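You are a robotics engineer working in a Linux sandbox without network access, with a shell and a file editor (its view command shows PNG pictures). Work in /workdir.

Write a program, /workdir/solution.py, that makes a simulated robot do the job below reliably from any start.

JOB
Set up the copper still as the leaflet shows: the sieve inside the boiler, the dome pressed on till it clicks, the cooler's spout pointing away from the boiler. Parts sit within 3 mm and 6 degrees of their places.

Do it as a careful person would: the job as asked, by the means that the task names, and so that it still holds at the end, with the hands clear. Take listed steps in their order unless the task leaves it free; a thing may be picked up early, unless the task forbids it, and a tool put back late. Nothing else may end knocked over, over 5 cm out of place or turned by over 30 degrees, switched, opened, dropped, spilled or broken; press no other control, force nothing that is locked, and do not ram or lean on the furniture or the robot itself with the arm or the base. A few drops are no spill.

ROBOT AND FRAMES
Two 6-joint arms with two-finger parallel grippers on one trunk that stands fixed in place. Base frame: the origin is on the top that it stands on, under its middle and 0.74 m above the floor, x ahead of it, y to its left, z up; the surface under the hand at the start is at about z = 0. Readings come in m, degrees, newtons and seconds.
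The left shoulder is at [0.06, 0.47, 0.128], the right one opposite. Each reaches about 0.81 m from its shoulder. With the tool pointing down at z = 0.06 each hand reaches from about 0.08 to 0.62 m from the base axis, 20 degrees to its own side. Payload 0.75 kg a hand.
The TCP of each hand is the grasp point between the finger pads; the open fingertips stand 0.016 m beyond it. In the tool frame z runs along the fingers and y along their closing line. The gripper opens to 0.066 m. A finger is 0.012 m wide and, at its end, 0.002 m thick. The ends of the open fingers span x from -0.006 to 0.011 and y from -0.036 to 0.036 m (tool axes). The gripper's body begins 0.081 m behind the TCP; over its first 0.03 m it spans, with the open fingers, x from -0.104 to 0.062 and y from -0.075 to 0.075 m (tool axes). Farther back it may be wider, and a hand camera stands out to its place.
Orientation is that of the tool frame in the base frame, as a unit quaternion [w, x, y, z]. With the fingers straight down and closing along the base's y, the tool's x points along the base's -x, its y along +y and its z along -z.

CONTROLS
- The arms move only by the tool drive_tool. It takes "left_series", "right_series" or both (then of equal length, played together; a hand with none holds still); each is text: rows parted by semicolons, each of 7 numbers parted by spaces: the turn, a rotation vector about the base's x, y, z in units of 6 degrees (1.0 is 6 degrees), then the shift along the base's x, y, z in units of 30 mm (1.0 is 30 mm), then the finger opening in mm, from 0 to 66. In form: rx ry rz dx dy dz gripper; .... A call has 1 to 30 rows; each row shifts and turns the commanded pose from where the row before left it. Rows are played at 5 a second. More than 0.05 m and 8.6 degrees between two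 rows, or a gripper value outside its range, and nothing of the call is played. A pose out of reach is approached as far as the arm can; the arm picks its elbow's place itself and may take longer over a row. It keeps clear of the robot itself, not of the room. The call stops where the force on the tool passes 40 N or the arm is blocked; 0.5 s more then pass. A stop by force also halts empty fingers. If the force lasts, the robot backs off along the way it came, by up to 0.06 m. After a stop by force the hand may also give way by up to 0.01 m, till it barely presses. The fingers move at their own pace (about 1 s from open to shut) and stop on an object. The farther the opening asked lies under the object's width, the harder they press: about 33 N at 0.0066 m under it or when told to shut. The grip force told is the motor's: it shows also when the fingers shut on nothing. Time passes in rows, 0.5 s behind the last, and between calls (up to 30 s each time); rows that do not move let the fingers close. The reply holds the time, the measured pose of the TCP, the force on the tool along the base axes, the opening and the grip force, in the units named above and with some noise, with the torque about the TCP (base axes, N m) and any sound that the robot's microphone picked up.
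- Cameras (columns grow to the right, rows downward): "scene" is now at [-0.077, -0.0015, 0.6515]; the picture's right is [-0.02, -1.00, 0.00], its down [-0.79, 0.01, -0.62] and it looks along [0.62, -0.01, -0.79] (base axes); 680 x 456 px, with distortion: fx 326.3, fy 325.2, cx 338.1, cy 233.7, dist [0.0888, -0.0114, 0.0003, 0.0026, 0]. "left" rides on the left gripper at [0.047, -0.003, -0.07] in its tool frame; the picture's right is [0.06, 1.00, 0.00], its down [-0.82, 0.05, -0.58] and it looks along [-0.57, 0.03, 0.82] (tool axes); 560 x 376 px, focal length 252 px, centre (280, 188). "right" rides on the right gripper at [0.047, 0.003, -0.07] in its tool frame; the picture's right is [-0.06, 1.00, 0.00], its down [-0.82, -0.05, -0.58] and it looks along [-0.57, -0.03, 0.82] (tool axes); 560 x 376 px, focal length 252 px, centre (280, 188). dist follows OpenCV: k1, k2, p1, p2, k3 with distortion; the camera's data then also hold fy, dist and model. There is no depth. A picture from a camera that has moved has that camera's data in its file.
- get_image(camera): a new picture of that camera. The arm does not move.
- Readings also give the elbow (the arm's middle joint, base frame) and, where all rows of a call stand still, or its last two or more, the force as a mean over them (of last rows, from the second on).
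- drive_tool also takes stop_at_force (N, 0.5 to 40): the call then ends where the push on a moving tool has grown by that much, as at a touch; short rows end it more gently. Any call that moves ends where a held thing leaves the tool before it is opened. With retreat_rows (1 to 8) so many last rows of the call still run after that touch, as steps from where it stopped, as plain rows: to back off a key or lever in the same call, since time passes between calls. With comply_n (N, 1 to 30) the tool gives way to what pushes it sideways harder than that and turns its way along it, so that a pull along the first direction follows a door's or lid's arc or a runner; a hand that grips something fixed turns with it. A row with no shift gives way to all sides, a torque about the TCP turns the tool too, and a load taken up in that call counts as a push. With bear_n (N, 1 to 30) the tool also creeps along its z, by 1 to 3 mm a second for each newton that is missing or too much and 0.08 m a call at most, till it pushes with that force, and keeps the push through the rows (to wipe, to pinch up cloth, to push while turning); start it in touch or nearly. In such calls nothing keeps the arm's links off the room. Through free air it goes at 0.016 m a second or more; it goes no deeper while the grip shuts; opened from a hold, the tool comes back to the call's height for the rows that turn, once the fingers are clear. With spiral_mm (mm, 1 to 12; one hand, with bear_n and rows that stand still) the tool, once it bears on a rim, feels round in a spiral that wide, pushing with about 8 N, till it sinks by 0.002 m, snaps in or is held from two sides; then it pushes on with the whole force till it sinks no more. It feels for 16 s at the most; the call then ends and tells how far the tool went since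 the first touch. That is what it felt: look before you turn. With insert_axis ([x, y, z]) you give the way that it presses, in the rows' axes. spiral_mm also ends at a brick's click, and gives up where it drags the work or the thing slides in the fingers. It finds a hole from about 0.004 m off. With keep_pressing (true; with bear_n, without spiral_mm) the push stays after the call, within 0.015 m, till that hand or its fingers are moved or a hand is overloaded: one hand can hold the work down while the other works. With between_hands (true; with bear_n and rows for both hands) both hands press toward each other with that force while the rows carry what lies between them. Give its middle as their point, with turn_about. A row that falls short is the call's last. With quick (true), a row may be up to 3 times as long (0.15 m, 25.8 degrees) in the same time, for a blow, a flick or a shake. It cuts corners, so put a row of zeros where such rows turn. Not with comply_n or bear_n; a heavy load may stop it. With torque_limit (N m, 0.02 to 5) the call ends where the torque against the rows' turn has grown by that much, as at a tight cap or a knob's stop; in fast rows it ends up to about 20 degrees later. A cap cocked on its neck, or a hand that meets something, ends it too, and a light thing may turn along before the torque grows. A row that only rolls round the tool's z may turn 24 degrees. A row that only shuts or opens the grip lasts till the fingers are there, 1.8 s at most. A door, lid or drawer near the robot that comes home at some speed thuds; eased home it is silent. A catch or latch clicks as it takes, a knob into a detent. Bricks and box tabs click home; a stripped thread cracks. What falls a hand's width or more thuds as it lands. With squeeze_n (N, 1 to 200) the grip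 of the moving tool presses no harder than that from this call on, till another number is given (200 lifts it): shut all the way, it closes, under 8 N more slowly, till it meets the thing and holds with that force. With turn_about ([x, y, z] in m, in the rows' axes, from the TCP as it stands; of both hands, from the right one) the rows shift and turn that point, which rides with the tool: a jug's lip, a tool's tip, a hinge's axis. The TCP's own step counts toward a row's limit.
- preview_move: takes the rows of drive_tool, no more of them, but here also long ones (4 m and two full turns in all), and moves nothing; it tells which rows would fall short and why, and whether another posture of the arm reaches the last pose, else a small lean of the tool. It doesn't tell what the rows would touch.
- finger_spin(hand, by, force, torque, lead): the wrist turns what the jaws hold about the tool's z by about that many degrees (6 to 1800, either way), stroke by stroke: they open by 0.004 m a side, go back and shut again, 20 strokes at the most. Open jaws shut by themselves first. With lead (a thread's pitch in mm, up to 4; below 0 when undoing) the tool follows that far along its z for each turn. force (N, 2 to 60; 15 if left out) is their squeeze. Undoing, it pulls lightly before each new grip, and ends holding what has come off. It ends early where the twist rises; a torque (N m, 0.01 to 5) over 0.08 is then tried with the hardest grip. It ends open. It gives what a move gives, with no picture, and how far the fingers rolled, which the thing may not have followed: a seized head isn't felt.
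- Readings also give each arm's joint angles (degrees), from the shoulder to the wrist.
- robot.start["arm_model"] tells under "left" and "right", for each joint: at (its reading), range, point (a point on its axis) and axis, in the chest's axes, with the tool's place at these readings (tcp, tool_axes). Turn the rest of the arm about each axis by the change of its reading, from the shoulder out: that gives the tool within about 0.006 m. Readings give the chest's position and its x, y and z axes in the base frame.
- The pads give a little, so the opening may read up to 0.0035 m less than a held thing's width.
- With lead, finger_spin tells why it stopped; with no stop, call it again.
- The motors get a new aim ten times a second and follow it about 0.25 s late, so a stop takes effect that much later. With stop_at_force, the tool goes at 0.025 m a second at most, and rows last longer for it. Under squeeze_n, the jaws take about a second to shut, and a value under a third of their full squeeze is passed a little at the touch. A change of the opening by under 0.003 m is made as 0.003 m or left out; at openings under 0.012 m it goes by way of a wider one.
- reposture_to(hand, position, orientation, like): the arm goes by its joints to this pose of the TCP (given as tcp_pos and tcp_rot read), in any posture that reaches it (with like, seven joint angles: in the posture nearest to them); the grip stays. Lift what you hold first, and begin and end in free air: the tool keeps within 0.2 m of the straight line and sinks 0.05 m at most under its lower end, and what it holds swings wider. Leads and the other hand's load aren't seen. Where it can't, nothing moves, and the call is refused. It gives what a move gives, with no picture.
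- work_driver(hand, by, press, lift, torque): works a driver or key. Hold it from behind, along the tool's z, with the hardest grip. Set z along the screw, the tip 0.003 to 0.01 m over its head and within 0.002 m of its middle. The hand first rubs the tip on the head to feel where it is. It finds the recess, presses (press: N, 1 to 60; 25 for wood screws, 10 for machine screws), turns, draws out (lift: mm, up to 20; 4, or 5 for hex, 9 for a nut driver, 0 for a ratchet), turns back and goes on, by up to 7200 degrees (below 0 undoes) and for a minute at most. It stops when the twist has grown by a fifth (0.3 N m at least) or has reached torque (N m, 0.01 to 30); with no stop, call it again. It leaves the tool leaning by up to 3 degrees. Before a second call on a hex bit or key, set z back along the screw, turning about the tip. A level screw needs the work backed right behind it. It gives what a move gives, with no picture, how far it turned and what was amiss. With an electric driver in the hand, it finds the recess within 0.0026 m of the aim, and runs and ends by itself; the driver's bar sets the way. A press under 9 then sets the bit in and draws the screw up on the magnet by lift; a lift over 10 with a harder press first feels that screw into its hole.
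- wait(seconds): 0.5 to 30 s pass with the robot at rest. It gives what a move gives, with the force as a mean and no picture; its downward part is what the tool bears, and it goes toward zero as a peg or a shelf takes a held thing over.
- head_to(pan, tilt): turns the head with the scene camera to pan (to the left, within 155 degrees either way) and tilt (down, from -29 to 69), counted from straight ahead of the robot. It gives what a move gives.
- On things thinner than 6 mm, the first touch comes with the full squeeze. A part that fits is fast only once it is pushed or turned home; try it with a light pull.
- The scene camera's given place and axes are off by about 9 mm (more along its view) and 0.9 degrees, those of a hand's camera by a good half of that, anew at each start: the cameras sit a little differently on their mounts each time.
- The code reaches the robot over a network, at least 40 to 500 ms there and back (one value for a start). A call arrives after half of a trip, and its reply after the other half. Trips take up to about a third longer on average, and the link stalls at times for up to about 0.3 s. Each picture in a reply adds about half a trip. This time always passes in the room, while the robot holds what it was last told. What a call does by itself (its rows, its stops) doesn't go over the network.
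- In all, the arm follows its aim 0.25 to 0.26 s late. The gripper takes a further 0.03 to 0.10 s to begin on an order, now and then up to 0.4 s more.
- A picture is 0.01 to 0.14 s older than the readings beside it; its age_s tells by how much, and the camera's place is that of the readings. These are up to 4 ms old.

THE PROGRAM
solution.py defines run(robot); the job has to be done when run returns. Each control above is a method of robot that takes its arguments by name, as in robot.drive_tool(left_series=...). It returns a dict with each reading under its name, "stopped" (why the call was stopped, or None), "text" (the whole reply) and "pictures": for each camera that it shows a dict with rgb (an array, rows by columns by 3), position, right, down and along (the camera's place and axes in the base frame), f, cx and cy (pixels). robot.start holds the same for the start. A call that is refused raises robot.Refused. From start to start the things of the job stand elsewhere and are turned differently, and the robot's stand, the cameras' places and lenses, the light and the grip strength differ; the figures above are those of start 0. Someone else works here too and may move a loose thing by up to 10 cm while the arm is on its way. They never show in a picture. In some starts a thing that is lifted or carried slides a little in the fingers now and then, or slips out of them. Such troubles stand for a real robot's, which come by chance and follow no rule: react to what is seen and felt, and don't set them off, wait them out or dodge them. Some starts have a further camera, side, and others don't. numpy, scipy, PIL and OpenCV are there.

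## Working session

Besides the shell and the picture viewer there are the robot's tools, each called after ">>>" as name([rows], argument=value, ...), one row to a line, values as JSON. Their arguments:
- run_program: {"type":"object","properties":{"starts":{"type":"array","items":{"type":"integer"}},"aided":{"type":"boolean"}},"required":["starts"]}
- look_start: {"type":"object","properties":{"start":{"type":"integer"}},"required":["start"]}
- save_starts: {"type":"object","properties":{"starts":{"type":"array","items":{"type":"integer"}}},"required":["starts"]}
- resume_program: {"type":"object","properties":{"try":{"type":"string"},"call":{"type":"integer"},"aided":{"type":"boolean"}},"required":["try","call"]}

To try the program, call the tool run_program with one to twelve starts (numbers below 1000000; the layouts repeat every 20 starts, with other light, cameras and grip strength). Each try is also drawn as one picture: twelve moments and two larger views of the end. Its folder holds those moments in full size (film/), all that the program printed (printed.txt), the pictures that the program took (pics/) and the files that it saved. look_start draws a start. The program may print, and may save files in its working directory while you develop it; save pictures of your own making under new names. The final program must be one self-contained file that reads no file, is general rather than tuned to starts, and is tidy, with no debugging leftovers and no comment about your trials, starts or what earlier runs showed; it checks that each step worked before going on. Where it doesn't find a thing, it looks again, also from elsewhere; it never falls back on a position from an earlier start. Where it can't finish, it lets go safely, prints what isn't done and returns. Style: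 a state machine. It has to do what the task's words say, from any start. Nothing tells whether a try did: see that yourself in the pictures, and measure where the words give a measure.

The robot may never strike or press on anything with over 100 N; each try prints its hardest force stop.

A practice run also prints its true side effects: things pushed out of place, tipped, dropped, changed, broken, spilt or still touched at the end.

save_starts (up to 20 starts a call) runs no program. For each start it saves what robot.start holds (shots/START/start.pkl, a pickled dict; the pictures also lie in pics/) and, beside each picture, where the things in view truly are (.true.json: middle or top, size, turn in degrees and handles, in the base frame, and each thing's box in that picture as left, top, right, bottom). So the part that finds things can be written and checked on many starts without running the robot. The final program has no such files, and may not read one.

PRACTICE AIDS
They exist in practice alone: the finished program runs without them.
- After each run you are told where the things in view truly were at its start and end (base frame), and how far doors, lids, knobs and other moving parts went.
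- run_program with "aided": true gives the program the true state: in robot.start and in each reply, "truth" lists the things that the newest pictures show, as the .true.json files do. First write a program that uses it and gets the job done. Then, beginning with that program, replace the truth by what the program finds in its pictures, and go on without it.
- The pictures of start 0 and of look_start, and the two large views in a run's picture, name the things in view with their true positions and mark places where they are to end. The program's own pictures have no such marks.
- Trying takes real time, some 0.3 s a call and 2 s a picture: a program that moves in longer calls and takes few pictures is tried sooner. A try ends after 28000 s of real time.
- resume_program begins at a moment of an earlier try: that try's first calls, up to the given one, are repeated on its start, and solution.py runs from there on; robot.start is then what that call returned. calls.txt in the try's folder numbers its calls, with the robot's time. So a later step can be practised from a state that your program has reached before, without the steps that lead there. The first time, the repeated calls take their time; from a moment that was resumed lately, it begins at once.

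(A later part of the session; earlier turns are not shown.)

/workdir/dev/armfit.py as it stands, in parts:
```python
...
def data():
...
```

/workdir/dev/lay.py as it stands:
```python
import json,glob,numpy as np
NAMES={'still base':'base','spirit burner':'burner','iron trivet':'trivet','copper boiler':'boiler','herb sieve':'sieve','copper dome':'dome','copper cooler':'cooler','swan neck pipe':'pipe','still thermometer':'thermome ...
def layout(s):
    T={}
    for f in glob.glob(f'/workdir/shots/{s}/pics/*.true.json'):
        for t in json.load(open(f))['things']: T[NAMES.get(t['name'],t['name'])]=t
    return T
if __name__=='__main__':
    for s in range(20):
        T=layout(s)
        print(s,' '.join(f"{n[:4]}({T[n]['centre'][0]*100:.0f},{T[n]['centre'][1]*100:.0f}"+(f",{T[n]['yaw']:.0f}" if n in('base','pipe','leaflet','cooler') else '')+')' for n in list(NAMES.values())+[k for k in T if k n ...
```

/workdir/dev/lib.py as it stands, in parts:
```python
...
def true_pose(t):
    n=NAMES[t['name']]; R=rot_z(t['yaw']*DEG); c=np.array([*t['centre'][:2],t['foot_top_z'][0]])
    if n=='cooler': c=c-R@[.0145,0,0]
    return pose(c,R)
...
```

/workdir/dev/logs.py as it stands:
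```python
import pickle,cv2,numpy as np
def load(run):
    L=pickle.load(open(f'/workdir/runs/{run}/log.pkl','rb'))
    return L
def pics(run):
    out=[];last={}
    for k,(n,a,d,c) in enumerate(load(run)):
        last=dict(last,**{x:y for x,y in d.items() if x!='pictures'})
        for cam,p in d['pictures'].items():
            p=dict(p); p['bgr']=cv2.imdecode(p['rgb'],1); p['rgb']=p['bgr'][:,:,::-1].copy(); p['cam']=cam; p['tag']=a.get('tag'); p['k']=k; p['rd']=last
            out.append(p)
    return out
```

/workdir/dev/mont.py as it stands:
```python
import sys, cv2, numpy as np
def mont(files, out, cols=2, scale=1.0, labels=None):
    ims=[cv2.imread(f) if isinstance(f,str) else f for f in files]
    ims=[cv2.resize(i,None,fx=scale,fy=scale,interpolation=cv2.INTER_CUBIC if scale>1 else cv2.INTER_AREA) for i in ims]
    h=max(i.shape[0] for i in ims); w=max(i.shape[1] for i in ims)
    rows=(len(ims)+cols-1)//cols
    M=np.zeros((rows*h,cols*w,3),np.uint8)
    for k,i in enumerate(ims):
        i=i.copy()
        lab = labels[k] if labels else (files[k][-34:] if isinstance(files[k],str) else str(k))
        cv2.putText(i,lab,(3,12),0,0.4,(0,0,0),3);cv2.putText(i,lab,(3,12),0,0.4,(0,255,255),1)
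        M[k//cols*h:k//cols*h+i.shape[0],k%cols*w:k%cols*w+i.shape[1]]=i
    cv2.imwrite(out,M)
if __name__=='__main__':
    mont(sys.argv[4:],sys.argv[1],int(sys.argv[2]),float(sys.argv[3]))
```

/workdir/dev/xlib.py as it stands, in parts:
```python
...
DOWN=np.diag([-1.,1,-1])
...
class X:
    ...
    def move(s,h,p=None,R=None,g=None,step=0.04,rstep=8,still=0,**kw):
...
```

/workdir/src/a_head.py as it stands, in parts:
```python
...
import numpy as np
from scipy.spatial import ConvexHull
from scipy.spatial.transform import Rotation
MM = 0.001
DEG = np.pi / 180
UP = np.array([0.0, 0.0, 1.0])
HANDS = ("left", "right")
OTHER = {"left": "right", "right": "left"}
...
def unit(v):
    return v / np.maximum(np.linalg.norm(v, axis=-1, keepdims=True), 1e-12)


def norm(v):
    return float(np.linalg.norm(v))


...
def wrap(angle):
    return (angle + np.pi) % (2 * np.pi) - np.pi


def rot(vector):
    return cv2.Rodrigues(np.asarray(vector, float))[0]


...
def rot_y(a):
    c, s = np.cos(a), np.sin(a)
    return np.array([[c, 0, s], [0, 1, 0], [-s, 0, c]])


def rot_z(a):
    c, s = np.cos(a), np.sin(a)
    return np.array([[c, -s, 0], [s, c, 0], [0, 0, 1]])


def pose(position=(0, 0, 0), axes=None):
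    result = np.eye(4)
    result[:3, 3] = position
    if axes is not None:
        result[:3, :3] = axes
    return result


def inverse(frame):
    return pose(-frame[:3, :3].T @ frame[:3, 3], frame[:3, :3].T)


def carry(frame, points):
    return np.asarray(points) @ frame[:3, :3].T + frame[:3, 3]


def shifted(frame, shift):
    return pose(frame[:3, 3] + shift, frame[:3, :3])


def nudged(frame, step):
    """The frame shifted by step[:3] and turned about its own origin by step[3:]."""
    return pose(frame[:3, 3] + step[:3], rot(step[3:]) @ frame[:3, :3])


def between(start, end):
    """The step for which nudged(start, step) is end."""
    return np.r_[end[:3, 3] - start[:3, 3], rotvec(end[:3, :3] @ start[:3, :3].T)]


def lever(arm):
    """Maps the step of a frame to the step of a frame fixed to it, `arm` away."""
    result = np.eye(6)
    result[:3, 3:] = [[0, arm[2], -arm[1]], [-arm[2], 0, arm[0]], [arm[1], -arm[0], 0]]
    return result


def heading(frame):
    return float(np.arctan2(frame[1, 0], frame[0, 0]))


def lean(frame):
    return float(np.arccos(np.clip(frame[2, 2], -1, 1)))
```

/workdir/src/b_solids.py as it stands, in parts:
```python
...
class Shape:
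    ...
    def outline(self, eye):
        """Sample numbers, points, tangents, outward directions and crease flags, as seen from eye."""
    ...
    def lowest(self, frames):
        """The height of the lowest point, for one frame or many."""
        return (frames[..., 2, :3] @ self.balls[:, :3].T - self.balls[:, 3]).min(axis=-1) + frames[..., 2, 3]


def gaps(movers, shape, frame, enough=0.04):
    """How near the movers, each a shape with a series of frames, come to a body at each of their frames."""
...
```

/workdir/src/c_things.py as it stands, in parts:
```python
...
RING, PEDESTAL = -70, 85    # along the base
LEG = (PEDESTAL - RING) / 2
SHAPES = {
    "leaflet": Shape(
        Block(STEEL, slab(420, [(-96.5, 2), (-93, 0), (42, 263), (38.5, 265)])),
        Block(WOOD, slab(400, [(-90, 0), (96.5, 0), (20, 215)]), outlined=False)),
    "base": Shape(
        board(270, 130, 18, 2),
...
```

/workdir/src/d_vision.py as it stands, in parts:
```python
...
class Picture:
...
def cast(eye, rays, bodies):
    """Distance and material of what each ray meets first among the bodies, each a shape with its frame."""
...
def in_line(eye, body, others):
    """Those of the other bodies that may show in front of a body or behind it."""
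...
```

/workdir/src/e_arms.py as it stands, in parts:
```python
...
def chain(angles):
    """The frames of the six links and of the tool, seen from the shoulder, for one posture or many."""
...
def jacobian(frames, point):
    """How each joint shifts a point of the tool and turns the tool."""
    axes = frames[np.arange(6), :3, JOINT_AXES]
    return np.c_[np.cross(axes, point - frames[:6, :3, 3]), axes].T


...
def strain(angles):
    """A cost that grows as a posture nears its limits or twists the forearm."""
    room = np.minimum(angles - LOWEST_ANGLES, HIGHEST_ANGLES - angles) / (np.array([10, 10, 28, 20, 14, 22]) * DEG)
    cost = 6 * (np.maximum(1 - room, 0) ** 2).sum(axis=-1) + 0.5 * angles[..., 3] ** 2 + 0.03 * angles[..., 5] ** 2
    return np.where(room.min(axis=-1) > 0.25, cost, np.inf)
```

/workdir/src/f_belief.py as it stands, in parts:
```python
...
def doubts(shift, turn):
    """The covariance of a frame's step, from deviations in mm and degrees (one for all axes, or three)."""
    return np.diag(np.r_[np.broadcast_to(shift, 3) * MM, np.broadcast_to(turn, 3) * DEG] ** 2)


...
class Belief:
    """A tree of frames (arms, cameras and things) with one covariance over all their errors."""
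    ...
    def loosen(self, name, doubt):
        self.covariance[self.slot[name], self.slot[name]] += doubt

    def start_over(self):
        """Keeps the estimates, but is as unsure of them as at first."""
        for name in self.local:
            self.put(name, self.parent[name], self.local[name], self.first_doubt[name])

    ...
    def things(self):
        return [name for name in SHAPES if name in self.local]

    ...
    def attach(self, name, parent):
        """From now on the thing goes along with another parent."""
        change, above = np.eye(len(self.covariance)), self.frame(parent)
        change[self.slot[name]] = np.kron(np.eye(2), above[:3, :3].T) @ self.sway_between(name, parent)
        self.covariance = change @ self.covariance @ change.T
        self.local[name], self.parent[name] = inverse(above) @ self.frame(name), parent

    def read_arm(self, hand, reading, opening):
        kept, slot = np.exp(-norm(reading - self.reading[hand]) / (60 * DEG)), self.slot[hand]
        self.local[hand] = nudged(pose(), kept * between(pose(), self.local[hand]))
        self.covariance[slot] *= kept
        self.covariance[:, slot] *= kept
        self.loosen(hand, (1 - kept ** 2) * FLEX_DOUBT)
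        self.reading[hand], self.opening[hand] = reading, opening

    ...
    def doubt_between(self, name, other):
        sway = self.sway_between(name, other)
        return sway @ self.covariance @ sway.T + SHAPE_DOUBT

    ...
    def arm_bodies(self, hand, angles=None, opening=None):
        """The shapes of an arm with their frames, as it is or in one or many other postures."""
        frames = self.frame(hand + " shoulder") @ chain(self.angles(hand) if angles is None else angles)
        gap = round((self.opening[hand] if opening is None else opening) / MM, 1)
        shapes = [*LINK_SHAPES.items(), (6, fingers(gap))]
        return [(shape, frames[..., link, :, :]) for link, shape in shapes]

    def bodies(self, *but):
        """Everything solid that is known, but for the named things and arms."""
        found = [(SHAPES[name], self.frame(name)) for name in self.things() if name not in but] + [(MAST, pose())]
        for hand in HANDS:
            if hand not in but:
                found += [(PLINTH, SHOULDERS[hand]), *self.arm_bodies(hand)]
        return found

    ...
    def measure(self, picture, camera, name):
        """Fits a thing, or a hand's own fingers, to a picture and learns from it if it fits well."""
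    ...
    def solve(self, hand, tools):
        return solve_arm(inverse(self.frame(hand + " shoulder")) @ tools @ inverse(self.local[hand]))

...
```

```bash
cd /workdir && cat >> src/c_things.py <<'E'


def around(count):
    return np.array([pose(axes=rot_z(2 * np.pi * k / count)) for k in range(count)])


def pinches_around(height, radius=0.0):
    """Places to pinch a round part; the fingers close along y, across its axis or on its wall."""
    places = around(24) @ pose((0, radius * MM, height * MM))
    return np.concatenate([places @ half for half in around(2)]) if radius else places


def pinches_on_pipe():
    start, axis, length = SHAPES["pipe"].solids[0].bars[1]
    return np.array([pose(start + axis * share * length, rot(axis * roll * DEG)) @ half
                     for share in (0.25, 0.45, 0.65) for roll in (-45, -30, -15, 0, 15, 30, 45) for half in around(2)])


class Seat(NamedTuple):
    mates: tuple    # each: the thing that carries the part, a point on that thing, and the part's point that lies there
    depth: float    # how far the part sinks in
    spins: int      # how many headings of the part are as good as each other


class Hold(NamedTuple):
    pinches: np.ndarray
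    width: float


ANY = 24
ORIGIN = (0, 0, 0)
SEATS = {   # in the leaflet's order
    "burner": Seat((("base", (RING, 0, 18), ORIGIN),), 5, ANY),
    "trivet": Seat((("base", (RING, 0, 18), ORIGIN),), 5, 4),
    "boiler": Seat((("trivet", (0, 0, 46), ORIGIN),), 4, ANY),
    "sieve": Seat((("boiler", (0, 0, 44), ORIGIN),), 32, ANY),
    "dome": Seat((("boiler", (0, 0, 68), ORIGIN),), 8, ANY),
    "cooler": Seat((("base", (PEDESTAL, 0, 64), ORIGIN),), 6, 1),
    "pipe": Seat((("dome", (0, 0, 48), (-LEG, 0, 45)), ("cooler", (0, 0, 72), (LEG, 0, 0))), 12, 1),
    "thermometer": Seat((("pipe", (-LEG, 0, 87), ORIGIN),), 14, ANY),
}
ON_TABLE = Seat((), 0, ANY)
IN_STAND = Seat((("stand", (0, 0, 14), ORIGIN),), 14, ANY)
HOLDS = {
    "burner": Hold(pinches_around(15), 45),
    "trivet": Hold(pinches_around(46, 39.2), 3.6),
    "boiler": Hold(pinches_around(68), 48),
    "sieve": Hold(pinches_around(42), 12),
    "dome": Hold(pinches_around(54), 18),
    "cooler": Hold(pinches_around(78), 18),
    "pipe": Hold(pinches_on_pipe(), 10),
    "thermometer": Hold(pinches_around(25), 30),
}
E
cat > src/g_plan.py <<'E'


# ---------------------------------------------------------------- planning

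PINCH = np.array([3.0, 0.0, 10.0]) * MM    # where the pads hold a part, in the tool frame
GAZE = np.array([-np.sin(15 * DEG), 0, np.cos(15 * DEG)])   # where a hand's camera sees past the fingers
LIFT = 0.035
ROOMY = 0.02        # the distance kept from everything on the way


class Setback(Exception):
    """A step did not work out."""


class Space:
    """Where one arm can go with an opening of its fingers and a load (a part's name and its frame in the tool)."""

    def __init__(self, belief, hand, opening=None, load=None, without=(), extra=()):
        self.belief, self.hand, self.opening, self.load = belief, hand, opening, load
        self.obstacles = belief.bodies(hand, *without, *(load[:1] if load else ())) + list(extra)

    def clearance(self, postures, table=True):
        movers = self.belief.arm_bodies(self.hand, postures, self.opening)
        if self.load:
            movers.append((SHAPES[self.load[0]], movers[-1][1] @ self.load[1]))
        found = [gaps(movers, *body) for body in self.obstacles] + [gaps(movers[2:], PLINTH, SHOULDERS[self.hand])]
        return np.min(found + [shape.lowest(frames) for shape, frames in movers[2:] if table], axis=0)

    def stations(self, start, goal):
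        """Postures that a way might lead through."""
        found, chance = [start, goal, PARKED], np.random.default_rng(0)
        for share in (0, 1, 0.3, 0.7):
            posture = start + share * (goal - start)
            tool = self.belief.tool(self.hand, posture)
            shifts = [height * UP for height in (0.03, 0.07, 0.12, 0.2)] + [-back * tool[:3, 2] for back in (0.04, 0.1)]
            found += list(self.belief.solve(self.hand, np.array([shifted(tool, shift) for shift in shifts])))
            found += [posture + tuck * (PARKED - posture) * [0, 1, 1, 0, 0, 0] for tuck in (0.2, 0.5, 1)]
            found += list(found[-2] + chance.normal(size=(6, 6)) * 15 * DEG)
        found = np.array(found)
        allowed = ((found > LOWEST_ANGLES) & (found < HIGHEST_ANGLES)).all(axis=1)
        allowed[allowed] = self.clearance(found[allowed]) > ROOMY / 2
        return np.r_[found[:2], found[2:][allowed[2:]]]

    def way(self, start, goal):
        """Postures from start to goal, with a free straight line in joint angles from each to the next."""
        stations = self.stations(start, goal)
        at_ends = self.clearance(stations[:2])
        costs = sweep(stations[:, None] - stations) + 0.08
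        free = set()
        while True:
            total, before = dijkstra(costs, indices=1, return_predecessors=True)
            if np.isinf(total[0]):
                raise Setback(f"the {self.hand} arm has no free way")
            route = [0]
            while route[-1] != 1:
                route.append(before[route[-1]])
            for a, b in set(zip(route, route[1:])) - free:
                line = np.linspace(stations[a], stations[b], int(costs[a, b] / 0.012))
                near_ends = at_ends - 0.2 * np.abs(at_ends) - MM + 0.1 * sweep(line[:, None] - stations[:2])
                if (self.clearance(line) < np.minimum(ROOMY, near_ends.min(axis=1))).any():
                    costs[a, b] = costs[b, a] = np.inf
                    break
                free.add((a, b))
            else:
                return stations[route[1:]]


def sweep(change):
    """About how far the hand travels for a change of posture."""
    return np.linalg.norm(change * [0.6, 0.6, 0.45, 0.25, 0.25, 0.12], axis=-1)


@functools.lru_cache(None)
def grips(part):
    """All tool frames that hold a part, in the part's frame, and a cost for each."""
    tilts = np.array([-60, -45, -35, -25, -12, 0, 12, 25, 35, 45, 55, 65]) * DEG
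    leans = np.array([pose(axes=rot_y(-tilt) @ DOWN) @ pose(-PINCH) for tilt in tilts])
    tools = (HOLDS[part].pinches[:, None] @ leans).reshape(-1, 4, 4)
    off_middle = np.linalg.norm(tools[:, :2, :3] @ PINCH + tools[:, :2, 3], axis=1)
    return tools, 3 * np.arccos(np.clip(-tools[:, 2, 2], -1, 1)) ** 2 + 2 * tools[:, 2, 1] ** 2 + 15 * off_middle


def clear_opening(part):
    return min(WIDE_OPEN, (HOLDS[part].width + 24) * MM)


def backed(tools, back, up=0.0):
    """Tool frames drawn back along the fingers and raised."""
    result = tools.copy()
    result[..., :3, 3] += up * UP - back * tools[..., :3, 2]
    return result


class Move(NamedTuple):
    cost: float
    hand: str
    grip: np.ndarray    # the tool in the part's frame
    goal: np.ndarray    # the part's frame when it is put down
    seat: Seat


class Spot:
    """What it costs one hand to take a part from some frames, or to leave it there, with each grip."""

    def __init__(self, belief, hand, part, frames, depth=0.0):
        self.belief, self.hand, self.part, self.frames = belief, hand, part, frames
        tools = frames[:, None] @ grips(part)[0]
        self.postures = belief.solve(hand, np.array([tools, backed(tools, 0.012), backed(tools, 0.03), backed(tools, 0.05, 0.04),
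                                                     backed(tools, 0, LIFT + depth * MM)]))
        self.costs = strain(self.postures).max(axis=0)
        self.costs[~(np.ptp(self.postures, axis=0).max(axis=-1) < 45 * DEG)] = np.inf
        self.checked = np.isinf(self.costs)

    def check(self, rows, columns):
        """Adds what the closeness of other things costs, for those frames and grips."""
        new = ~self.checked[rows, columns]
        rows, columns = np.unique([rows[new], columns[new]], axis=1)
        if len(rows):
            postures, opening = self.postures[:, rows, columns], clear_opening(self.part)
            space = Space(self.belief, self.hand, opening, without=(self.part, OTHER[self.hand]))
            room = space.clearance(postures.reshape(-1, 6)).reshape(len(postures), -1)
            *_, palm, tips = self.belief.arm_bodies(self.hand, postures[:3], opening)
            back = np.linalg.inv(self.frames[rows])
            own = gaps([(shape, (back @ frames).reshape(-1, 4, 4)) for shape, frames in (palm, tips)], SHAPES[self.part], pose())
            tight = np.minimum(room.min(axis=0), own.reshape(3, -1).min(axis=0))
            crowding = np.maximum(1 - room / np.array([0.01, 0.012, 0.015, ROOMY, ROOMY])[:, None], 0) ** 2
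            self.costs[rows, columns] += np.where(tight > 1.5 * MM, 3 * crowding.sum(axis=0), np.inf)
            self.checked[rows, columns] = True


def best_move(source, target, seat, limit=np.inf):
    """The cheapest way for a hand to bring a part from one spot to another, if one costs less than the limit."""
    tools, grip_costs = grips(source.part)
    while True:
        costs = source.costs + target.costs + grip_costs
        order = np.argsort(costs, axis=None)[:40]
        rows, columns = np.unravel_index(order[costs.flat[order] < limit], costs.shape)
        if not len(rows):
            return None
        if source.checked[0, columns[0]] and target.checked[rows[0], columns[0]]:
            return Move(costs[rows[0], columns[0]], source.hand, tools[columns[0]], target.frames[rows[0]], seat)
        source.check(0 * rows, columns)
        target.check(rows, columns)


def cheapest(moves):
    return min(filter(None, moves), key=lambda move: move.cost, default=None)


def seat_frame(belief, seat):
    """Where a part belongs, going by where the things that carry it are now."""
    points = np.array([carry(belief.frame(thing), np.array(point) * MM) for thing, point, _ in seat.mates])
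    along = points[-1] - points[0]
    axes = rot_z(np.arctan2(along[1], along[0]) if len(points) > 1 else heading(belief.frame(seat.mates[0][0])))
    return pose(points.mean(axis=0) - axes @ np.mean([own for _, _, own in seat.mates], axis=0) * MM, axes)


def stopovers(belief, part):
    """Seats and frames where a part can be set down to be taken anew, the handiest first."""
    if part == "thermometer" and "stand" in belief.things():
        return [(IN_STAND, seat_frame(belief, IN_STAND))]
    if part in ("thermometer", "pipe"):
        return []
    spots = np.array([(x, y, 0) for x in np.arange(0.14, 0.5, 0.02) for y in np.arange(-0.4, 0.41, 0.02)])
    room = np.min([shape.distance(carry(inverse(frame), spots + 0.02 * UP)) for shape, frame in belief.bodies(part)], axis=0)
    room -= SHAPES[part].radius
    chosen = []
    for k in np.argsort(np.hypot(spots[:, 0] - 0.2, 2 * spots[:, 1]) - 6 * np.minimum(room, 0.06)):
        if room[k] > 0.015 and len(chosen) < 8 and all(norm(spots[k] - other) > 0.07 for other in chosen):
            chosen.append(spots[k])
    return [(ON_TABLE, pose(spot)) for spot in chosen]


def plan_move(belief, part):
    """The next move of a part: into its seat, or to a stopover if two moves are much easier than one."""
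    seat = SEATS[part]
    sources = {hand: Spot(belief, hand, part, belief.frame(part)[None]) for hand in HANDS}
    targets = {hand: Spot(belief, hand, part, seat_frame(belief, seat) @ around(seat.spins), seat.depth) for hand in HANDS}
    best = cheapest(best_move(sources[hand], targets[hand], seat) for hand in HANDS)
    for halt, frame in stopovers(belief, part):
        limit = best.cost - 4 if best else np.inf
        if limit < 1:
            break
        for turned in frame @ around(8 if seat.spins == 1 else 1):
            second = cheapest(best_move(Spot(belief, hand, part, turned[None], halt.depth), targets[hand], seat, limit)
                              for hand in HANDS)
            first = second and cheapest(
                best_move(sources[hand], Spot(belief, hand, part, turned @ around(seat.spins), halt.depth), halt, limit - second.cost)
                for hand in HANDS)
            if first:
                limit = first.cost + second.cost
                best = first._replace(cost=limit + 4)
    if best is None:
        raise Setback(f"neither hand can bring the {part} to its place")
    return best


def viewpoints(belief, hand, point, distances, tilts):
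    """Postures from which a hand's camera looks at a point."""
    eye = belief.local[hand + " camera"][:3, 3]
    tools = np.array([pose(point) @ spin @ pose(axes=rot_y(-tilt * DEG) @ DOWN) @ pose(-eye - GAZE * distance)
                      for spin in around(24) for tilt in tilts for distance in distances])
    postures = belief.solve(hand, tools)
    return postures[np.isfinite(strain(postures))]


def share_seen(eye, body, others):
    """How much of a body's outline the others leave in view."""
    shape, frame = body
    points = carry(frame, shape.outline(carry(inverse(frame), eye))[1][::7]) - eye
    return np.mean(cast(eye, unit(points), in_line(eye, body, others))[0] > np.linalg.norm(points, axis=1) - 2 * MM)


def best_view(space, postures, costs, watched):
    """The posture that shows the watched bodies best for its cost, among those that keep well clear of everything."""
    if not len(postures):
        return None
    costs = np.where(space.clearance(postures) > 1.5 * ROOMY, costs + 0.3 * strain(postures), np.inf)
    best, least = None, np.inf
    for k in np.argsort(costs)[:40]:
        if costs[k] < least:
            eye = (space.belief.tool(space.hand, postures[k]) @ space.belief.local[space.hand + " camera"])[:3, 3]
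            seen = [share_seen(eye, body, [other for other in space.obstacles if other[0] is not body[0]]) for body in watched]
            cost = costs[k] + 4 * (1 - np.mean(seen or [1]))
            if cost < least:
                best, least = postures[k], cost
    return best
E
sed -i 's/^from scipy.spatial import ConvexHull/from scipy.sparse.csgraph import dijkstra\nfrom scipy.spatial import ConvexHull/' src/a_head.py
cat > dev/t4.py <<'E'
from lib import *
def world(s):
    B=Belief()
    for n,t in layout(s).items(): B.put(n,None,true_pose(t),doubts(1,1))
    for h in HANDS: B.local[h+' camera']=pose((.047,0,-.07))
    return B
def play(B,label):
    out=[]; t0=time.time()
    for part in SEATS:
        for k in range(3):
            try: m=plan_move(B,part)
            except Setback as e: out.append(f'{part[:4]}:FAIL'); B.put(part,None,seat_frame(B,SEATS[part]),doubts(1,1)); break
            w=''
            try:
                t=B.frame(part)@m.grip; q1=B.solve(m.hand,backed(t,.05,.04)); w+=str(len(Space(B,m.hand).way(PARKED,q1)))
                q2=B.solve(m.hand,backed(t,0,LIFT)); q3=B.solve(m.hand,backed(m.goal@m.grip,0,LIFT+m.seat.depth*MM))
                w+=str(len(Space(B,m.hand,HOLDS[part].width*MM,(part,inverse(m.grip))).way(q2,q3)))
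            except Setback as e: w+='NOWAY'
            out.append(f"{part[:4]}:{m.hand[0].upper()}{np.arccos(-m.grip[2,2])/DEG*np.sign(-m.grip[2,0]+1e-6):.0f}/{m.cost:.1f}{'' if m.seat is SEATS[part] else '*'}[{w}]")
            B.put(part,None,m.goal,doubts(1,1))
            if m.seat is SEATS[part]: break
    print(label,f'{time.time()-t0:.0f}s',' '.join(out),flush=True)
if __name__=='__main__':
    for s in map(int,sys.argv[1:]): play(world(s),s)
E
cd dev && export OMP_NUM_THREADS=1 OPENBLAS_NUM_THREADS=1 && (timeout 500 python t4.py 0 1 2 3 4 5 6 7 8 9 > ../tmp/o1.txt 2>&1 & timeout 500 python t4.py 10 11 12 13 14 15 16 17 18 19 > ../tmp/o2.txt 2>&1; wait); cat ../tmp/o1.txt ../tmp/o2.txt
```

```text
0 2s burn:L0/1.4[11] triv:L0/0.6[12] boil:L25/0.6[11] siev:L0/1.3[12] dome:R25/0.9[12] cool:R-12/0.3[11] pipe:R-19/1.0[11] ther:R35/1.5[11]
1 2s burn:L0/1.4[11] triv:L-12/0.7[12] boil:L12/0.1[12] siev:L0/1.4[12] dome:L25/1.1[12] cool:L12/0.1[12] pipe:L42/2.5[11] ther:R0/5.9*[11] ther:L35/1.6[11]
2 2s burn:L0/1.4[11] triv:L0/0.6[12] boil:L25/0.6[12] siev:L12/1.7[12] dome:L12/0.1[12] cool:R12/0.4[11] pipe:R29/1.3[11] ther:R55/7.0[13]
3 2s burn:L0/1.4[11] triv:L0/0.6[12] boil:L12/0.3[12] siev:L0/1.3[12] dome:L25/0.6[12] cool:R-25/0.9[12] pipe:R29/1.8[11] ther:L12/0.3[22]
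4 2s burn:L0/1.4[11] triv:L0/0.6[12] boil:L0/0.0[12] siev:L-12/1.8[12] dome:L12/0.1[12] cool:R55/3.8[12] pipe:L42/2.6[12] ther:R55/5.0[12]
5 2s burn:L0/1.4[11] triv:L0/0.6[12] boil:L0/0.0[12] siev:L0/1.3[12] dome:R0/4.1*[11] dome:L12/0.1[12] cool:L35/2.1[12] pipe:L35/1.8[12] ther:L25/2.6[21]
6 2s burn:L0/1.4[12] triv:L0/0.6[12] boil:L-12/0.1[11] siev:L0/1.3[12] dome:L12/0.2[12] cool:R45/3.5[12] pipe:R-46/3.5[12] ther:L12/0.1[22]
7 1s burn:L-12/2.3[12] triv:L0/0.6[12] boil:L12/0.1[11] siev:L-12/2.2[12] dome:R-35/1.4[12] cool:L25/0.7[11] pipe:R32/2.2[12] ther:R45/2.5[12]
8 2s burn:L0/1.4[11] triv:L0/0.6[12] boil:L0/0.0[12] siev:L0/1.3[12] dome:L35/1.1[12] cool:R-25/0.8[12] pipe:R-38/2.3[12] ther:L55/4.6[21]
9 1s burn:L-12/2.1[11] triv:L12/0.7[12] boil:L25/0.6[12] siev:L25/2.5[12] dome:R25/0.6[12] cool:R0/0.2[11] pipe:R19/0.7[11] ther:R35/1.4[11]
10 1s burn:L12/2.3[11] triv:L-12/1.0[12] boil:L25/0.6[12] siev:L25/2.8[11] dome:R0/0.0[12] cool:R-12/0.3[12] pipe:R12/0.4[11] ther:R12/0.1[12]
11 2s burn:L0/1.4[11] triv:L0/0.6[12] boil:L12/0.1[12] siev:L-12/1.8[12] dome:R55/3.6[12] cool:L35/1.6[11] pipe:R51/4.0[12] ther:L25/0.6[22]
12 2s burn:L0/1.4[11] triv:L0/0.6[13] boil:L0/0.0[12] siev:L12/1.7[12] dome:L25/0.6[12] cool:R-25/0.8[13] pipe:R32/1.8[11] ther:R35/1.6[12]
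13 2s burn:L0/1.4[11] triv:L0/0.6[12] boil:L0/0.0[12] siev:L0/1.3[12] dome:L0/0.0[12] cool:R-12/0.3[11] pipe:R25/1.0[11] ther:R55/4.2[12]
14 1s burn:R25/2.9[11] triv:L25/1.2[13] boil:L35/1.1[12] siev:L-35/3.2[12] dome:R12/0.1[12] cool:R-12/0.1[11] pipe:R0/0.3[11] ther:R12/0.4[12]
15 2s burn:L0/1.4[11] triv:L0/0.6[12] boil:L12/0.1[12] siev:L12/1.8[12] dome:L12/0.1[12] cool:R-12/0.3[11] pipe:R29/1.3[11] ther:L45/2.0[32]
16 2s burn:L12/2.3[12] triv:L0/0.6[12] boil:L0/0.0[12] siev:L-12/1.9[12] dome:L25/0.6[12] cool:R0/4.6*[12] cool:L25/0.6[13] pipe:R45/2.5[12] ther:R35/1.6[12]
17 2s burn:L0/1.4[11] triv:L0/0.6[13] boil:L25/0.7[12] siev:L12/1.7[12] dome:R12/0.1[12] cool:R-25/0.9[12] pipe:R-18/0.8[11] ther:R12/0.8[12]
18 2s burn:L12/2.0[12] triv:L0/0.6[12] boil:L0/0.0[11] siev:L0/1.3[12] dome:L25/0.6[12] cool:R35/1.4[12] pipe:L42/2.9[11] ther:R12/6.1*[11] ther:L35/1.6[11]
19 2s burn:L0/1.4[11] triv:L0/0.6[12] boil:L12/0.1[12] siev:L12/1.7[12] dome:L25/0.6[12] cool:R-12/0.6[11] pipe:R-29/1.5[12] ther:R55/3.2[12]
```

```bash
cd /workdir && cat > src/h_drive.py <<'E'


# ---------------------------------------------------------------- driving

STIFFNESS = np.array([5.0, 4.7, 4.0, 1.7, 1.7, 0.5]) / DEG      # N m a radian
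FRICTION = np.array([0.25, 0.65, 0.47, 0.15, 0.1, 0.32]) * DEG  # how far a moving joint trails its aim
BRISK, STEADY, GENTLE = 0.036, 0.022, 0.005                     # m a row


def sag(angles):
    """How far the arm's weight turns each joint from its aim."""
    frames = chain(angles)
    weights = ((2, frames[2, :3, 3], 8.4), (3, frames[3, :3, 3], 4.4), (6, carry(frames[6], (-0.015, 0, -0.11)), 8.3))
    torque = sum(-weight * jacobian(frames, point)[2] * (np.arange(6) < count) for count, point, weight in weights)
    return torque * np.array([0.15, 0.15, 0.15, 0.6, 0.6, 0.6]) * DEG


class Rig:
    """The robot's controls. Every reading goes into the belief, and every move allows for the joints' sag and friction."""

    def __init__(self, robot):
        self.robot, self.belief = robot, Belief()
        self.friction = {hand: FRICTION.copy() for hand in HANDS}
        self.lead = {hand: np.zeros(6) for hand in HANDS}   # of each aim over its joint, sag aside
        self.grip = {hand: WIDE_OPEN for hand in HANDS}
        self.tool_read, self.reply = {}, {}
        self.note(robot.start)
        for hand in HANDS:
            self.belief.local[hand + " camera"] = inverse(self.tool_read[hand]) @ self.picture(hand).told

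    def note(self, reply):
        self.reply = {**self.reply, **reply}
        for hand in HANDS:
            axes = Rotation.from_quat(np.roll(self.reply[hand + "_tcp_rot"], -1)).as_matrix()
            self.tool_read[hand] = tool = pose(self.reply[hand + "_tcp_pos"], axes)
            angles = np.delete(self.reply[hand + "_joint angles"], 2) * DEG * JOINT_SIGNS[hand]
            frames, scale = SHOULDERS[hand] @ chain(angles), np.repeat([DEG / MM, 1], 3)
            slopes = jacobian(frames, tool[:3, 3]) * scale[:, None]
            angles += np.linalg.solve(slopes.T @ slopes + np.eye(6), slopes.T @ (between(frames[6], tool) * scale))
            self.belief.read_arm(hand, angles, self.reply[hand + "_finger_gap"])

    def picture(self, camera):
        picture = Picture(self.robot.get_image(camera=camera)["pictures"][camera])
        if camera == "scene":
            self.belief.local["head"] = picture.told
        return picture

    def drive(self, hand, readings, leads, **options):
        """Plays a row for each posture that the arm is to read."""
        now = self.belief.reading[hand]
        aims = np.array([angles - sag(angles) + lead for angles, lead in zip([now, *readings], [self.lead[hand], *leads])])
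        tools = chain(aims)[:, 6]
        steps = [between(a, b) for a, b in zip(tools, tools[1:])]
        rows = [np.r_[step[3:] / (6 * DEG), step[:3] / (30 * MM), self.grip[hand] / MM] for step in steps]
        series = "; ".join(" ".join(f"{value:.5f}" for value in row) for row in rows)
        self.note(self.robot.drive_tool(**{hand + "_series": series}, **options))
        now = self.belief.reading[hand]
        self.lead[hand] = aims[-1] - now + sag(now)
        if self.reply["stopped"]:
            self.lead[hand] = sag(now)
            raise Setback(f"the {hand} arm was stopped: {self.reply['stopped']}")

    def follow(self, hand, postures, pace):
        """Goes smoothly through the postures."""
        path = np.array([self.belief.angles(hand), *postures]) - self.belief.offset[hand]
        if not np.isfinite(path).all():
            raise Setback(f"the {hand} arm can't reach that far")
        path = np.concatenate([np.linspace(a, b, 2 + int(norm(b - a) / 0.05)) for a, b in zip(path, path[1:])])
        tools = chain(path)[:, 6]
        steps = np.array([between(a, b) for a, b in zip(tools, tools[1:])])
        lengths = np.max([np.linalg.norm(steps[:, :3], axis=1), 0.29 * np.linalg.norm(steps[:, 3:], axis=1),
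                          0.2 * np.abs(np.diff(path, axis=0)).max(axis=1)], axis=0)
        along = np.r_[0, np.cumsum(lengths + 1e-9)] / pace
        stops = np.linspace(0, along[-1], 2 + int(along[-1] / 22))
        for first, last in zip(stops, stops[1:]):
            speeds = np.convolve(np.ones(1 + int(last - first)), np.ones(1 + min(3, int(last - first))))
            shares = first + (last - first) * np.r_[0, np.cumsum(speeds), speeds.sum()] / speeds.sum()
            self.glide(hand, np.array([np.interp(shares, along, column) for column in path.T]).T)

    def glide(self, hand, readings):
        """Drives with each aim ahead of its joint by the friction, and learns the friction from short moves."""
        start, before, friction = self.belief.reading[hand], self.lead[hand], self.friction[hand]
        far = np.abs(readings[-1] - start).max() > 12 * DEG
        lead, leads = np.clip(before, -friction, friction) if far else before, []
        for way in np.sign(np.diff(readings, axis=0)) * (np.ptp(readings, axis=0) > 0.04 * DEG):
            lead = np.where(way == 0, lead, way * np.maximum(way * lead, friction))
            leads.append(lead)
        self.drive(hand, readings, leads + [lead])
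        moved = np.abs(self.belief.reading[hand] - start) > 1.5 * DEG
        turned_back = moved & (before * np.sign(lead) < -0.9 * friction) & (not far)
        trailing = np.clip(self.lead[hand] * np.sign(lead), 0, 2.5 * FRICTION)
        friction += 0.2 * turned_back * (trailing - friction)
        self.lead[hand] = np.where(moved, np.sign(lead) * friction, self.lead[hand])

    def travel(self, space, goal, pace=BRISK):
        if not np.isfinite(goal).all():
            raise Setback(f"the {space.hand} arm can't reach that far")
        if sweep(goal - self.belief.angles(space.hand)) > 0.004:
            for posture in space.way(self.belief.angles(space.hand), goal):
                self.follow(space.hand, [posture], pace)

    def reach(self, hand, tool, pace=GENTLE):
        """Moves the tool to a frame in a straight line."""
        start = self.belief.frame(hand)
        step = between(start, tool)
        shares = np.linspace(0, 1, 2 + int(norm(step[:3]) / 0.008))[1:]
        self.follow(hand, self.belief.solve(hand, np.array([nudged(start, share * step) for share in shares])), pace)

    def shift(self, hand, shift, pace=GENTLE):
        self.reach(hand, shifted(self.belief.frame(hand), shift), pace)

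    def swing(self, hand, point, shift, way, twist=0.0):
        """Shifts a point of the tool across a way, and twists about it, with the wrist alone: it sticks least."""
        tool = self.belief.frame(hand)
        wrist = carry(tool, (0, 0, -HAND))
        across = np.eye(3) - np.outer(way, way)
        slopes = np.r_[across @ lever(point - wrist)[:3, 3:], [0.08 * way], 0.015 * np.eye(3)]
        turn = np.linalg.lstsq(slopes, np.r_[across @ shift, 0.08 * twist, 0, 0, 0], rcond=None)[0]
        goal = pose(wrist, rot(turn)) @ shifted(tool, -wrist)
        self.follow(hand, [self.belief.solve(hand, goal)], GENTLE)

    def push(self, hand, point, force):
        """Bears on what the tool touches with a force at a point, in the present posture."""
        frames = self.belief.frame(hand + " shoulder") @ chain(self.belief.angles(hand))
        lead = jacobian(frames, point)[:3].T @ force / STIFFNESS
        lead += np.clip(lead, -self.friction[hand], self.friction[hand])
        self.drive(hand, 3 * [self.belief.reading[hand]], np.linspace(self.lead[hand], lead, 4)[1:])

    def set_fingers(self, hand, opening, **options):
        self.grip[hand] = opening
        self.drive(hand, 2 * [self.belief.reading[hand]], 2 * [self.lead[hand]], **options)
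E
cat > src/i_job.py <<'E'


# ---------------------------------------------------------------- the job

class Job:
    """The state machine. Each state is a method that returns the next state."""

    def __init__(self, robot):
        self.rig = Rig(robot)
        self.belief = self.rig.belief
        self.done, self.part, self.move, self.helper = [], None, None, None

    def run(self):
        state = self.clear_view
        while state:
            state = state()

    # ---- looking

    def look(self, camera, *names):
        picture = self.rig.picture(camera)
        return picture, {name: self.belief.measure(picture, camera, name) for name in names}

    def space(self, hand):
        held = [(name, self.belief.local[name]) for name in self.belief.things() if self.belief.parent[name] == hand]
        return Space(self.belief, hand, load=held[0] if held else None)

    def park(self, hand):
        if sweep(self.belief.reading[hand] - PARKED) > 0.03:
            self.rig.travel(self.space(hand), PARKED + self.belief.offset[hand])

    # ---- states

    def clear_view(self):
        for hand in HANDS:
            self.look(hand, hand)
            posture = self.belief.angles(hand)
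            raised = posture + np.array([0, -20, 10, 0, 0, 0]) * DEG
            tucked = np.r_[posture[0], PARKED[1:]]
            for goal in (raised, tucked, PARKED):
                self.rig.follow(hand, [goal], BRISK)
        return self.survey

    def survey(self):
        return self.calibrate

    def calibrate(self):
        belief, records = self.belief, []
        for hand in HANDS:
            visited = []
            for _ in range(6):
                points = [belief.frame("base")[:3, 3]]
                postures = np.concatenate([viewpoints(belief, hand, point, (0.2, 0.3) if visited else (0.33,), (-20, 0, 20, 40))
                                           for point in points])
                novelty = np.min([np.linalg.norm((postures - other) * [2, 2, 1.5, 1.2, 1.2, 0.5], axis=1) for other in visited] or [0 * postures[:, 0]], axis=0)
                posture = best_view(self.space(hand), postures, -novelty, [])
                self.rig.travel(self.space(hand), posture)
                visited.append(posture)
                picture, _ = self.look(hand, hand, *belief.things()[1:])
                records.append((hand, picture, dict(belief.reading)))
            self.park(hand)
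        readings = dict(belief.reading)
        belief.start_over()
        for camera, picture, then in records:
            for hand in HANDS:
                belief.read_arm(hand, then[hand], WIDE_OPEN)
            for name in (camera, *belief.things()[1:]):
                belief.measure(picture, camera, name)
        for hand in HANDS:
            belief.read_arm(hand, readings[hand], WIDE_OPEN)
        self.look("scene", *belief.things()[1:])
        return self.choose

    def choose(self):
        self.part = next((part for part in SEATS if part not in self.done), None)
        if self.part is None:
            return self.finish
        self.move = plan_move(self.belief, self.part)
        return self.approach

    def approach(self):
        belief, rig, part, hand = self.belief, self.rig, self.part, self.move.hand
        self.park(OTHER[hand])
        rig.grip[hand] = clear_opening(part)
        rig.travel(self.space(hand), belief.solve(hand, backed(belief.frame(part) @ self.move.grip, 0.05, 0.04)))
        for back in (0.03, 0.012, 0):
            self.spot(hand, part)
            if back == 0:
                self.aim(hand, PINCH, belief.frame(part) @ self.move.grip)
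                tool = belief.frame(hand)
                rig.shift(hand, tool[:3, 2] * (between(tool, belief.frame(part) @ self.move.grip)[:3] @ tool[:3, 2]))
            else:
                rig.reach(hand, backed(belief.frame(part) @ self.move.grip, back), 2 * GENTLE)
        self.spot(hand, part)
        self.aim(hand, PINCH, belief.frame(part) @ self.move.grip)
        return self.grasp

    def spot(self, hand, part):
        self.belief.loosen(part, doubts((1, 1, 0), (0, 0, 0.5 * (SEATS[part].spins < ANY))))
        return self.look(hand, part)

    def aim(self, hand, point, goal):
        for _ in range(3):
            tool = self.belief.frame(hand)
            off = carry(goal, point) - carry(tool, point)
            if norm(np.cross(off, tool[:3, 2])) < 0.5 * MM:
                break
            self.rig.swing(hand, carry(tool, point), off, tool[:3, 2], between(tool, goal)[3:] @ tool[:3, 2])

    def grasp(self):
        belief, rig, part, hand = self.belief, self.rig, self.part, self.move.hand
        rig.set_fingers(hand, 0.0)
        belief.loosen(part, doubts((1, 1, 0.2), 1))
        belief.attach(part, hand)
        self.look(hand, part)
        rig.shift(hand, (LIFT + 0.014 * (part == "pipe")) * UP)
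        belief.loosen(part, doubts((0.5, 0.2, 0.5), (1, 2, 0.5)))
        self.look(hand, part)
        return self.bring

    def goal(self):
        seat = self.move.seat
        if not seat.mates:
            return self.move.goal
        frames = seat_frame(self.belief, seat) @ around(seat.spins)
        return min(frames, key=lambda frame: norm(between(frame, self.move.goal)[3:]))

    def over_goal(self, height):
        """The tool frame that holds the part at a height over the rim of its seat."""
        return shifted(self.goal(), (self.move.seat.depth * MM + height) * UP) @ inverse(self.belief.local[self.part])

    def bring(self):
        belief, rig, part, hand = self.belief, self.rig, self.part, self.move.hand
        rig.travel(self.space(hand), belief.solve(hand, self.over_goal(LIFT)), STEADY)
        other, goal = OTHER[hand], self.goal()
        low = belief.solve(hand, self.over_goal(0))
        space = Space(belief, other, extra=belief.arm_bodies(hand, low))
        point = carry(goal, SHAPES[part].middle * [0, 0, 0.6])
        postures = viewpoints(belief, other, point, (0.16, 0.2, 0.26, 0.34), (25, 40, 55))
        eyes = (belief.tool(other, postures) @ belief.local[other + " camera"])[:, :3, 3] - point
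        closing = self.over_goal(0)[:3, 1]
        costs = 8 * np.linalg.norm(eyes, axis=1) + 1.5 * (1 - (unit(eyes) @ closing) ** 2)
        watched = [(SHAPES[part], belief.frame(part))] + [(SHAPES[name], belief.frame(name)) for name, _, _ in self.move.seat.mates]
        posture = best_view(space, postures, costs, watched)
        self.helper = "scene" if posture is None else other
        if posture is not None:
            rig.grip[other] = WIDE_OPEN
            rig.travel(space, posture)
        return self.insert

    def watch(self):
        names = [name for name, _, _ in self.move.seat.mates if name != "base"]
        self.belief.loosen(self.part, doubts((0.5, 0.2, 0.5), (1, 2, 0.5)))
        for camera in (self.helper, self.move.hand):
            self.look(camera, "base", self.part, *names)

    def misfit(self):
        seat, frame, goal = self.move.seat, self.belief.frame(self.part), self.goal()
        points = np.array([own for _, _, own in seat.mates] or [ORIGIN]) * MM
        return carry(frame, points), carry(goal, points) - carry(frame, points), wrap(heading(goal) - heading(frame)) * (seat.spins < ANY)

    def insert(self):
        belief, rig, part, hand = self.belief, self.rig, self.part, self.move.hand
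        depth = self.move.seat.depth * MM
        for height in (0.02, 0.008):
            self.watch()
            rig.reach(hand, self.over_goal(height))
        self.watch()
        pushed = 0
        for _ in range(30):
            for _ in range(3):
                points, off, twist = self.misfit()
                if -off[:, 2].max() < depth + 0.5 * MM or np.abs(off[:, :2]).max() < 0.3 * MM:
                    break
                rig.swing(hand, points.mean(axis=0), off.mean(axis=0), UP, twist)
            above = -self.misfit()[1][:, 2].mean()
            step = 3 * MM
            rig.shift(hand, -step * UP)
            pushed = max(0, pushed + step - (above + self.misfit()[1][:, 2].mean()))
            if pushed > 4 * MM:
                break
        self.watch()
        if part == "dome":
            for force in (6, 12, 18, 24, 30):
                rig.push(hand, belief.frame(part)[:3, 3], -force * UP)
                if "click" in rig.reply["text"]:
                    break
            self.watch()
        rig.push(hand, belief.frame(part)[:3, 3], 0 * UP)
        return self.release

    def release(self):
        belief, rig, part, hand = self.belief, self.rig, self.part, self.move.hand
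        belief.attach(part, None)
        rig.set_fingers(hand, clear_opening(part))
        tool = belief.frame(hand)
        rig.reach(hand, backed(tool, 0.03))
        rig.reach(hand, backed(tool, 0.05, 0.04), 2 * GENTLE)
        belief.loosen(part, doubts(2, (2, 2, 1 * (SEATS[part].spins < ANY))))
        for camera in (self.helper, hand):
            self.look(camera, "base", part)
        if self.move.seat is SEATS[part]:
            self.done.append(part)
        return self.choose

    def finish(self):
        for hand in HANDS:
            self.park(hand)


def run(robot):
    Job(robot).run()
E
cat > dev/tail.py <<'E'


# ================================================================ DEV
import pickle, traceback, time as _time
np.set_printoptions(precision=2, suppress=True, linewidth=200)
U6 = np.array([MM] * 3 + [DEG] * 3)
NAMES = {'still base':'base','spirit burner':'burner','iron trivet':'trivet','copper boiler':'boiler','herb sieve':'sieve','copper dome':'dome','copper cooler':'cooler','swan neck pipe':'pipe','still thermometer':'thermometer','small wooden stand':'stand','pipe rest':'rest','leaflet':'leaflet'}
LOG, TRUTH, DEV = [], {}, dict(job=None, state='', npic=0)
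def true_pose(t):
    n=NAMES[t['name']]; R=rot_z(t['yaw']*DEG); c=np.array([*t['centre'][:2],t['foot_top_z'][0]])
    if n=='cooler': c=c-R@[.0145,0,0]
    return pose(c,R)
class Spy:
    def __init__(s, r): s.r = r; s.start = r.start; s.Refused = r.Refused; s.n = 0; s.keep(r.start)
    def keep(s, rep):
        for t in rep.get('truth') or []:
            if t['name'] in NAMES: TRUTH[NAMES[t['name']]] = t
    def __getattr__(s, name):
        def call(**a):
            rep = getattr(s.r, name)(**a); s.n += 1; s.keep(rep)
            d = {k: v for k, v in rep.items() if k != 'pictures'}
            d['pictures'] = {c: {k: v for k, v in p.items() if k != 'rgb'} for c, p in (rep.get('pictures') or {}).items()}
            for p in (rep.get('pictures') or {}).values(): p['call'] = s.n
            LOG.append(('call', s.n, DEV['state'], name, a, d))
            return rep
        return call
def patch(cls, name):
    def deco(f):
        old = getattr(cls, name)
        setattr(cls, name, functools.wraps(old)(lambda *a, **k: f(old, *a, **k)))
    return deco
@patch(Picture, '__init__')
def _(old, self, data): old(self, data); self.call = data.get('call')
@patch(Belief, 'measure')
def _(old, self, picture, camera, name, *a, **k):
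    cam, f0, S = self.frame(camera + ' camera'), self.frame(name), self.doubt_between(name, camera + ' camera')
    world = {n: self.frame(n) for n in self.things()}; arms = {h: (self.frame(h + ' shoulder'), self.angles(h), self.opening[h]) for h in HANDS}
    f = old(self, picture, camera, name, *a, **k); e = between(f0, f.frame)
    LOG.append(('fit', picture.call, DEV['state'], camera, name, cam, f0, S, tuple(f), world, arms))
    if f.length >= 12 and (DEV['state'] not in ('calibrate', 'survey') or f.quality < .6):
        print(f'      fit#{picture.call} {camera[0]} {name} q{f.quality:.2f}x{f.length} d{e / U6} m{np.sqrt(e @ np.linalg.solve(S, e)):.1f}')
    return f
@patch(Rig, 'drive')
def _(old, self, hand, readings, leads, **o):
    q0, l0 = self.belief.reading[hand], self.lead[hand]
    try: return old(self, hand, readings, leads, **o)
    finally:
        q = self.belief.reading[hand]; r = self.reply; job = DEV['job']; extra = ''
        LOG.append(('drive', self.robot.n, DEV['state'], hand, q0, l0, np.array(readings), np.array(leads), q, r[hand + '_wrist_force'], r[hand + '_torque']))
        if DEV['state'] in ('insert', 'press') and job.part in self.belief.local:
            try: m = job.misfit(); extra = f' off{m[1].ravel() / MM} tw{m[2] / DEG:.1f} lean{lean(self.belief.frame(job.part)) / DEG:.1f}'
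            except Exception: pass
        sound = [l for l in r['text'].split('\n') if not l.startswith(('time', 'left_', 'right_', 'chest', 'head')) and l.strip()]
        print(f"    #{self.robot.n} t{r['time']:.0f} {hand[0]} n{len(readings)} go{between(chain(q0)[6], chain(readings[-1])[6])[:3] / MM} miss{between(chain(readings[-1])[6], chain(q)[6])[:3] / MM} F{r[hand + '_wrist_force']} gap{r[hand + '_finger_gap'] / MM:.1f}/{r[hand + '_finger_force']}{extra}", *[x[:200] for x in sound])
def watch_state(name):
    @patch(Job, name)
    def _(old, self, *a):
        DEV['state'] = name; m = self.move
        print(f"== {name} {self.part} #{self.rig.robot.n} cpu{_time.process_time():.0f}", f'{m.hand} tilt{np.arccos(np.clip(-m.grip[2, 2], -1, 1)) / DEG * np.sign(-m.grip[2, 0] + 1e-6):.0f} cost{m.cost:.1f}' if name == 'approach' else '')
        out = old(self, *a)
        if name in ('grasp', 'insert', 'release', 'check') and self.part in self.belief.local:
            B = self.belief; f = B.frame(self.part); t = TRUTH.get(self.part)
            print('   est', self.part, f[:3, 3] / MM, f'lean{lean(f) / DEG:.1f} in base', between(pose(), inverse(B.frame('base')) @ f) / U6, 'truth', t and (t['centre'], t['foot_top_z'], t['tilt'], t['yaw']))
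            if B.parent[self.part] in HANDS: print('   in hand', between(inverse(m.grip), B.local[self.part]) / U6)
        return out
for _n in STATES.split():
    if hasattr(Job, _n): watch_state(_n)
def run(robot):
    try:
        job = DEV['job'] = Job(Spy(robot)); job.run()
        print('DONE', job.done, 'friction', {h: job.rig.friction[h] / DEG for h in HANDS})
    except Exception: print(traceback.format_exc())
    finally:
        pickle.dump(LOG, open('log.pkl', 'wb')); print(' ' * 3000)
E
cat > dev/x_truth.py <<'E'
def survey(self):
    for pan in (25, -25, 0):
        self.rig.note(self.rig.robot.head_to(pan=pan, tilt=55)); self.rig.picture('scene')
    for n, t in TRUTH.items():
        self.belief.put(n, None, true_pose(t), doubts((10, 10, .3), (.1, .1, 2 * (n not in SEATS or SEATS[n].spins < ANY))))
    self.look('scene', *self.belief.things()[1:])
    return self.calibrate
Job.survey = survey
E
cat > dev/build.py <<'E'
import glob,sys
s=''.join(open(f).read() for f in sorted(glob.glob('/workdir/src/*.py')))
if 'final' not in sys.argv:
    s+="\nSTATES='clear_view survey calibrate inspect choose find approach grasp bring insert press release check recover finish give_up'\n"
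    for x in sys.argv[1:]: s+=open(f'/workdir/dev/x_{x}.py').read()
    s+=open('/workdir/dev/tail.py').read()
compile(s,'solution.py','exec'); open('/workdir/solution.py','w').write(s); print(len(s.split('\n')),'lines')
E
python dev/build.py truth
```

```text
1645 lines
```

>>> run_program(starts=[0], aided=true)

```text
start 0: the program ran to its end; ended at 360 s after 198 calls; force stops 0; side effects: none; picture: runs/007_start0/film.png
truly, at the start (base frame, m): still base middle [0.29, 0.017, 0.035], turned -54.0 degrees; spirit burner middle [0.398, 0.233, 0.018], turned 116.0 degrees; iron trivet middle [0.582, 0.311, 0.025], turned 33.0 degrees; copper boiler middle [0.522, 0.112, 0.038], turned -120.0 degrees; herb sieve middle [0.435, 0.335, 0.024], turned -170.0 degrees; copper cooler middle [0.156, -0.269, 0.042], turned 142.0 degrees; swan neck pipe middle [0.421, -0.296, 0.065], turned -85.0 degrees; still thermometer middle [0.515, -0.272, 0.014], turned 155.0 degrees; copper dome middle [0.508, -0.094, 0.03], turned 38.0 degrees; small wooden stand middle [0.319, -0.261, 0.014], turned -90.0 degrees; pipe rest middle [0.421, -0.296, 0.037], turned -85.0 degrees; leaflet middle [0.673, -0.24, 0.133], turned -92.0 degrees
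truly, at the end (base frame, m): still base middle [0.24, 0.012, 0.035], turned -53.0 degrees; iron trivet middle [0.247, 0.069, 0.047], turned -55.0 degrees; copper boiler middle [0.252, 0.069, 0.104], turned -146.0 degrees; herb sieve middle [0.46, 0.311, 0.024], turned 138.0 degrees; copper cooler middle [0.156, -0.269, 0.042], turned 142.0 degrees; swan neck pipe middle [0.421, -0.296, 0.065], turned -85.0 degrees; still thermometer middle [0.515, -0.272, 0.014], turned 155.0 degrees; copper dome middle [0.508, -0.094, 0.03], turned 38.0 degrees; pipe rest middle [0.421, -0.296, 0.037], turned -85.0 degrees; small wooden stand middle [0.319, -0.261, 0.014], turned -90.0 degrees
```

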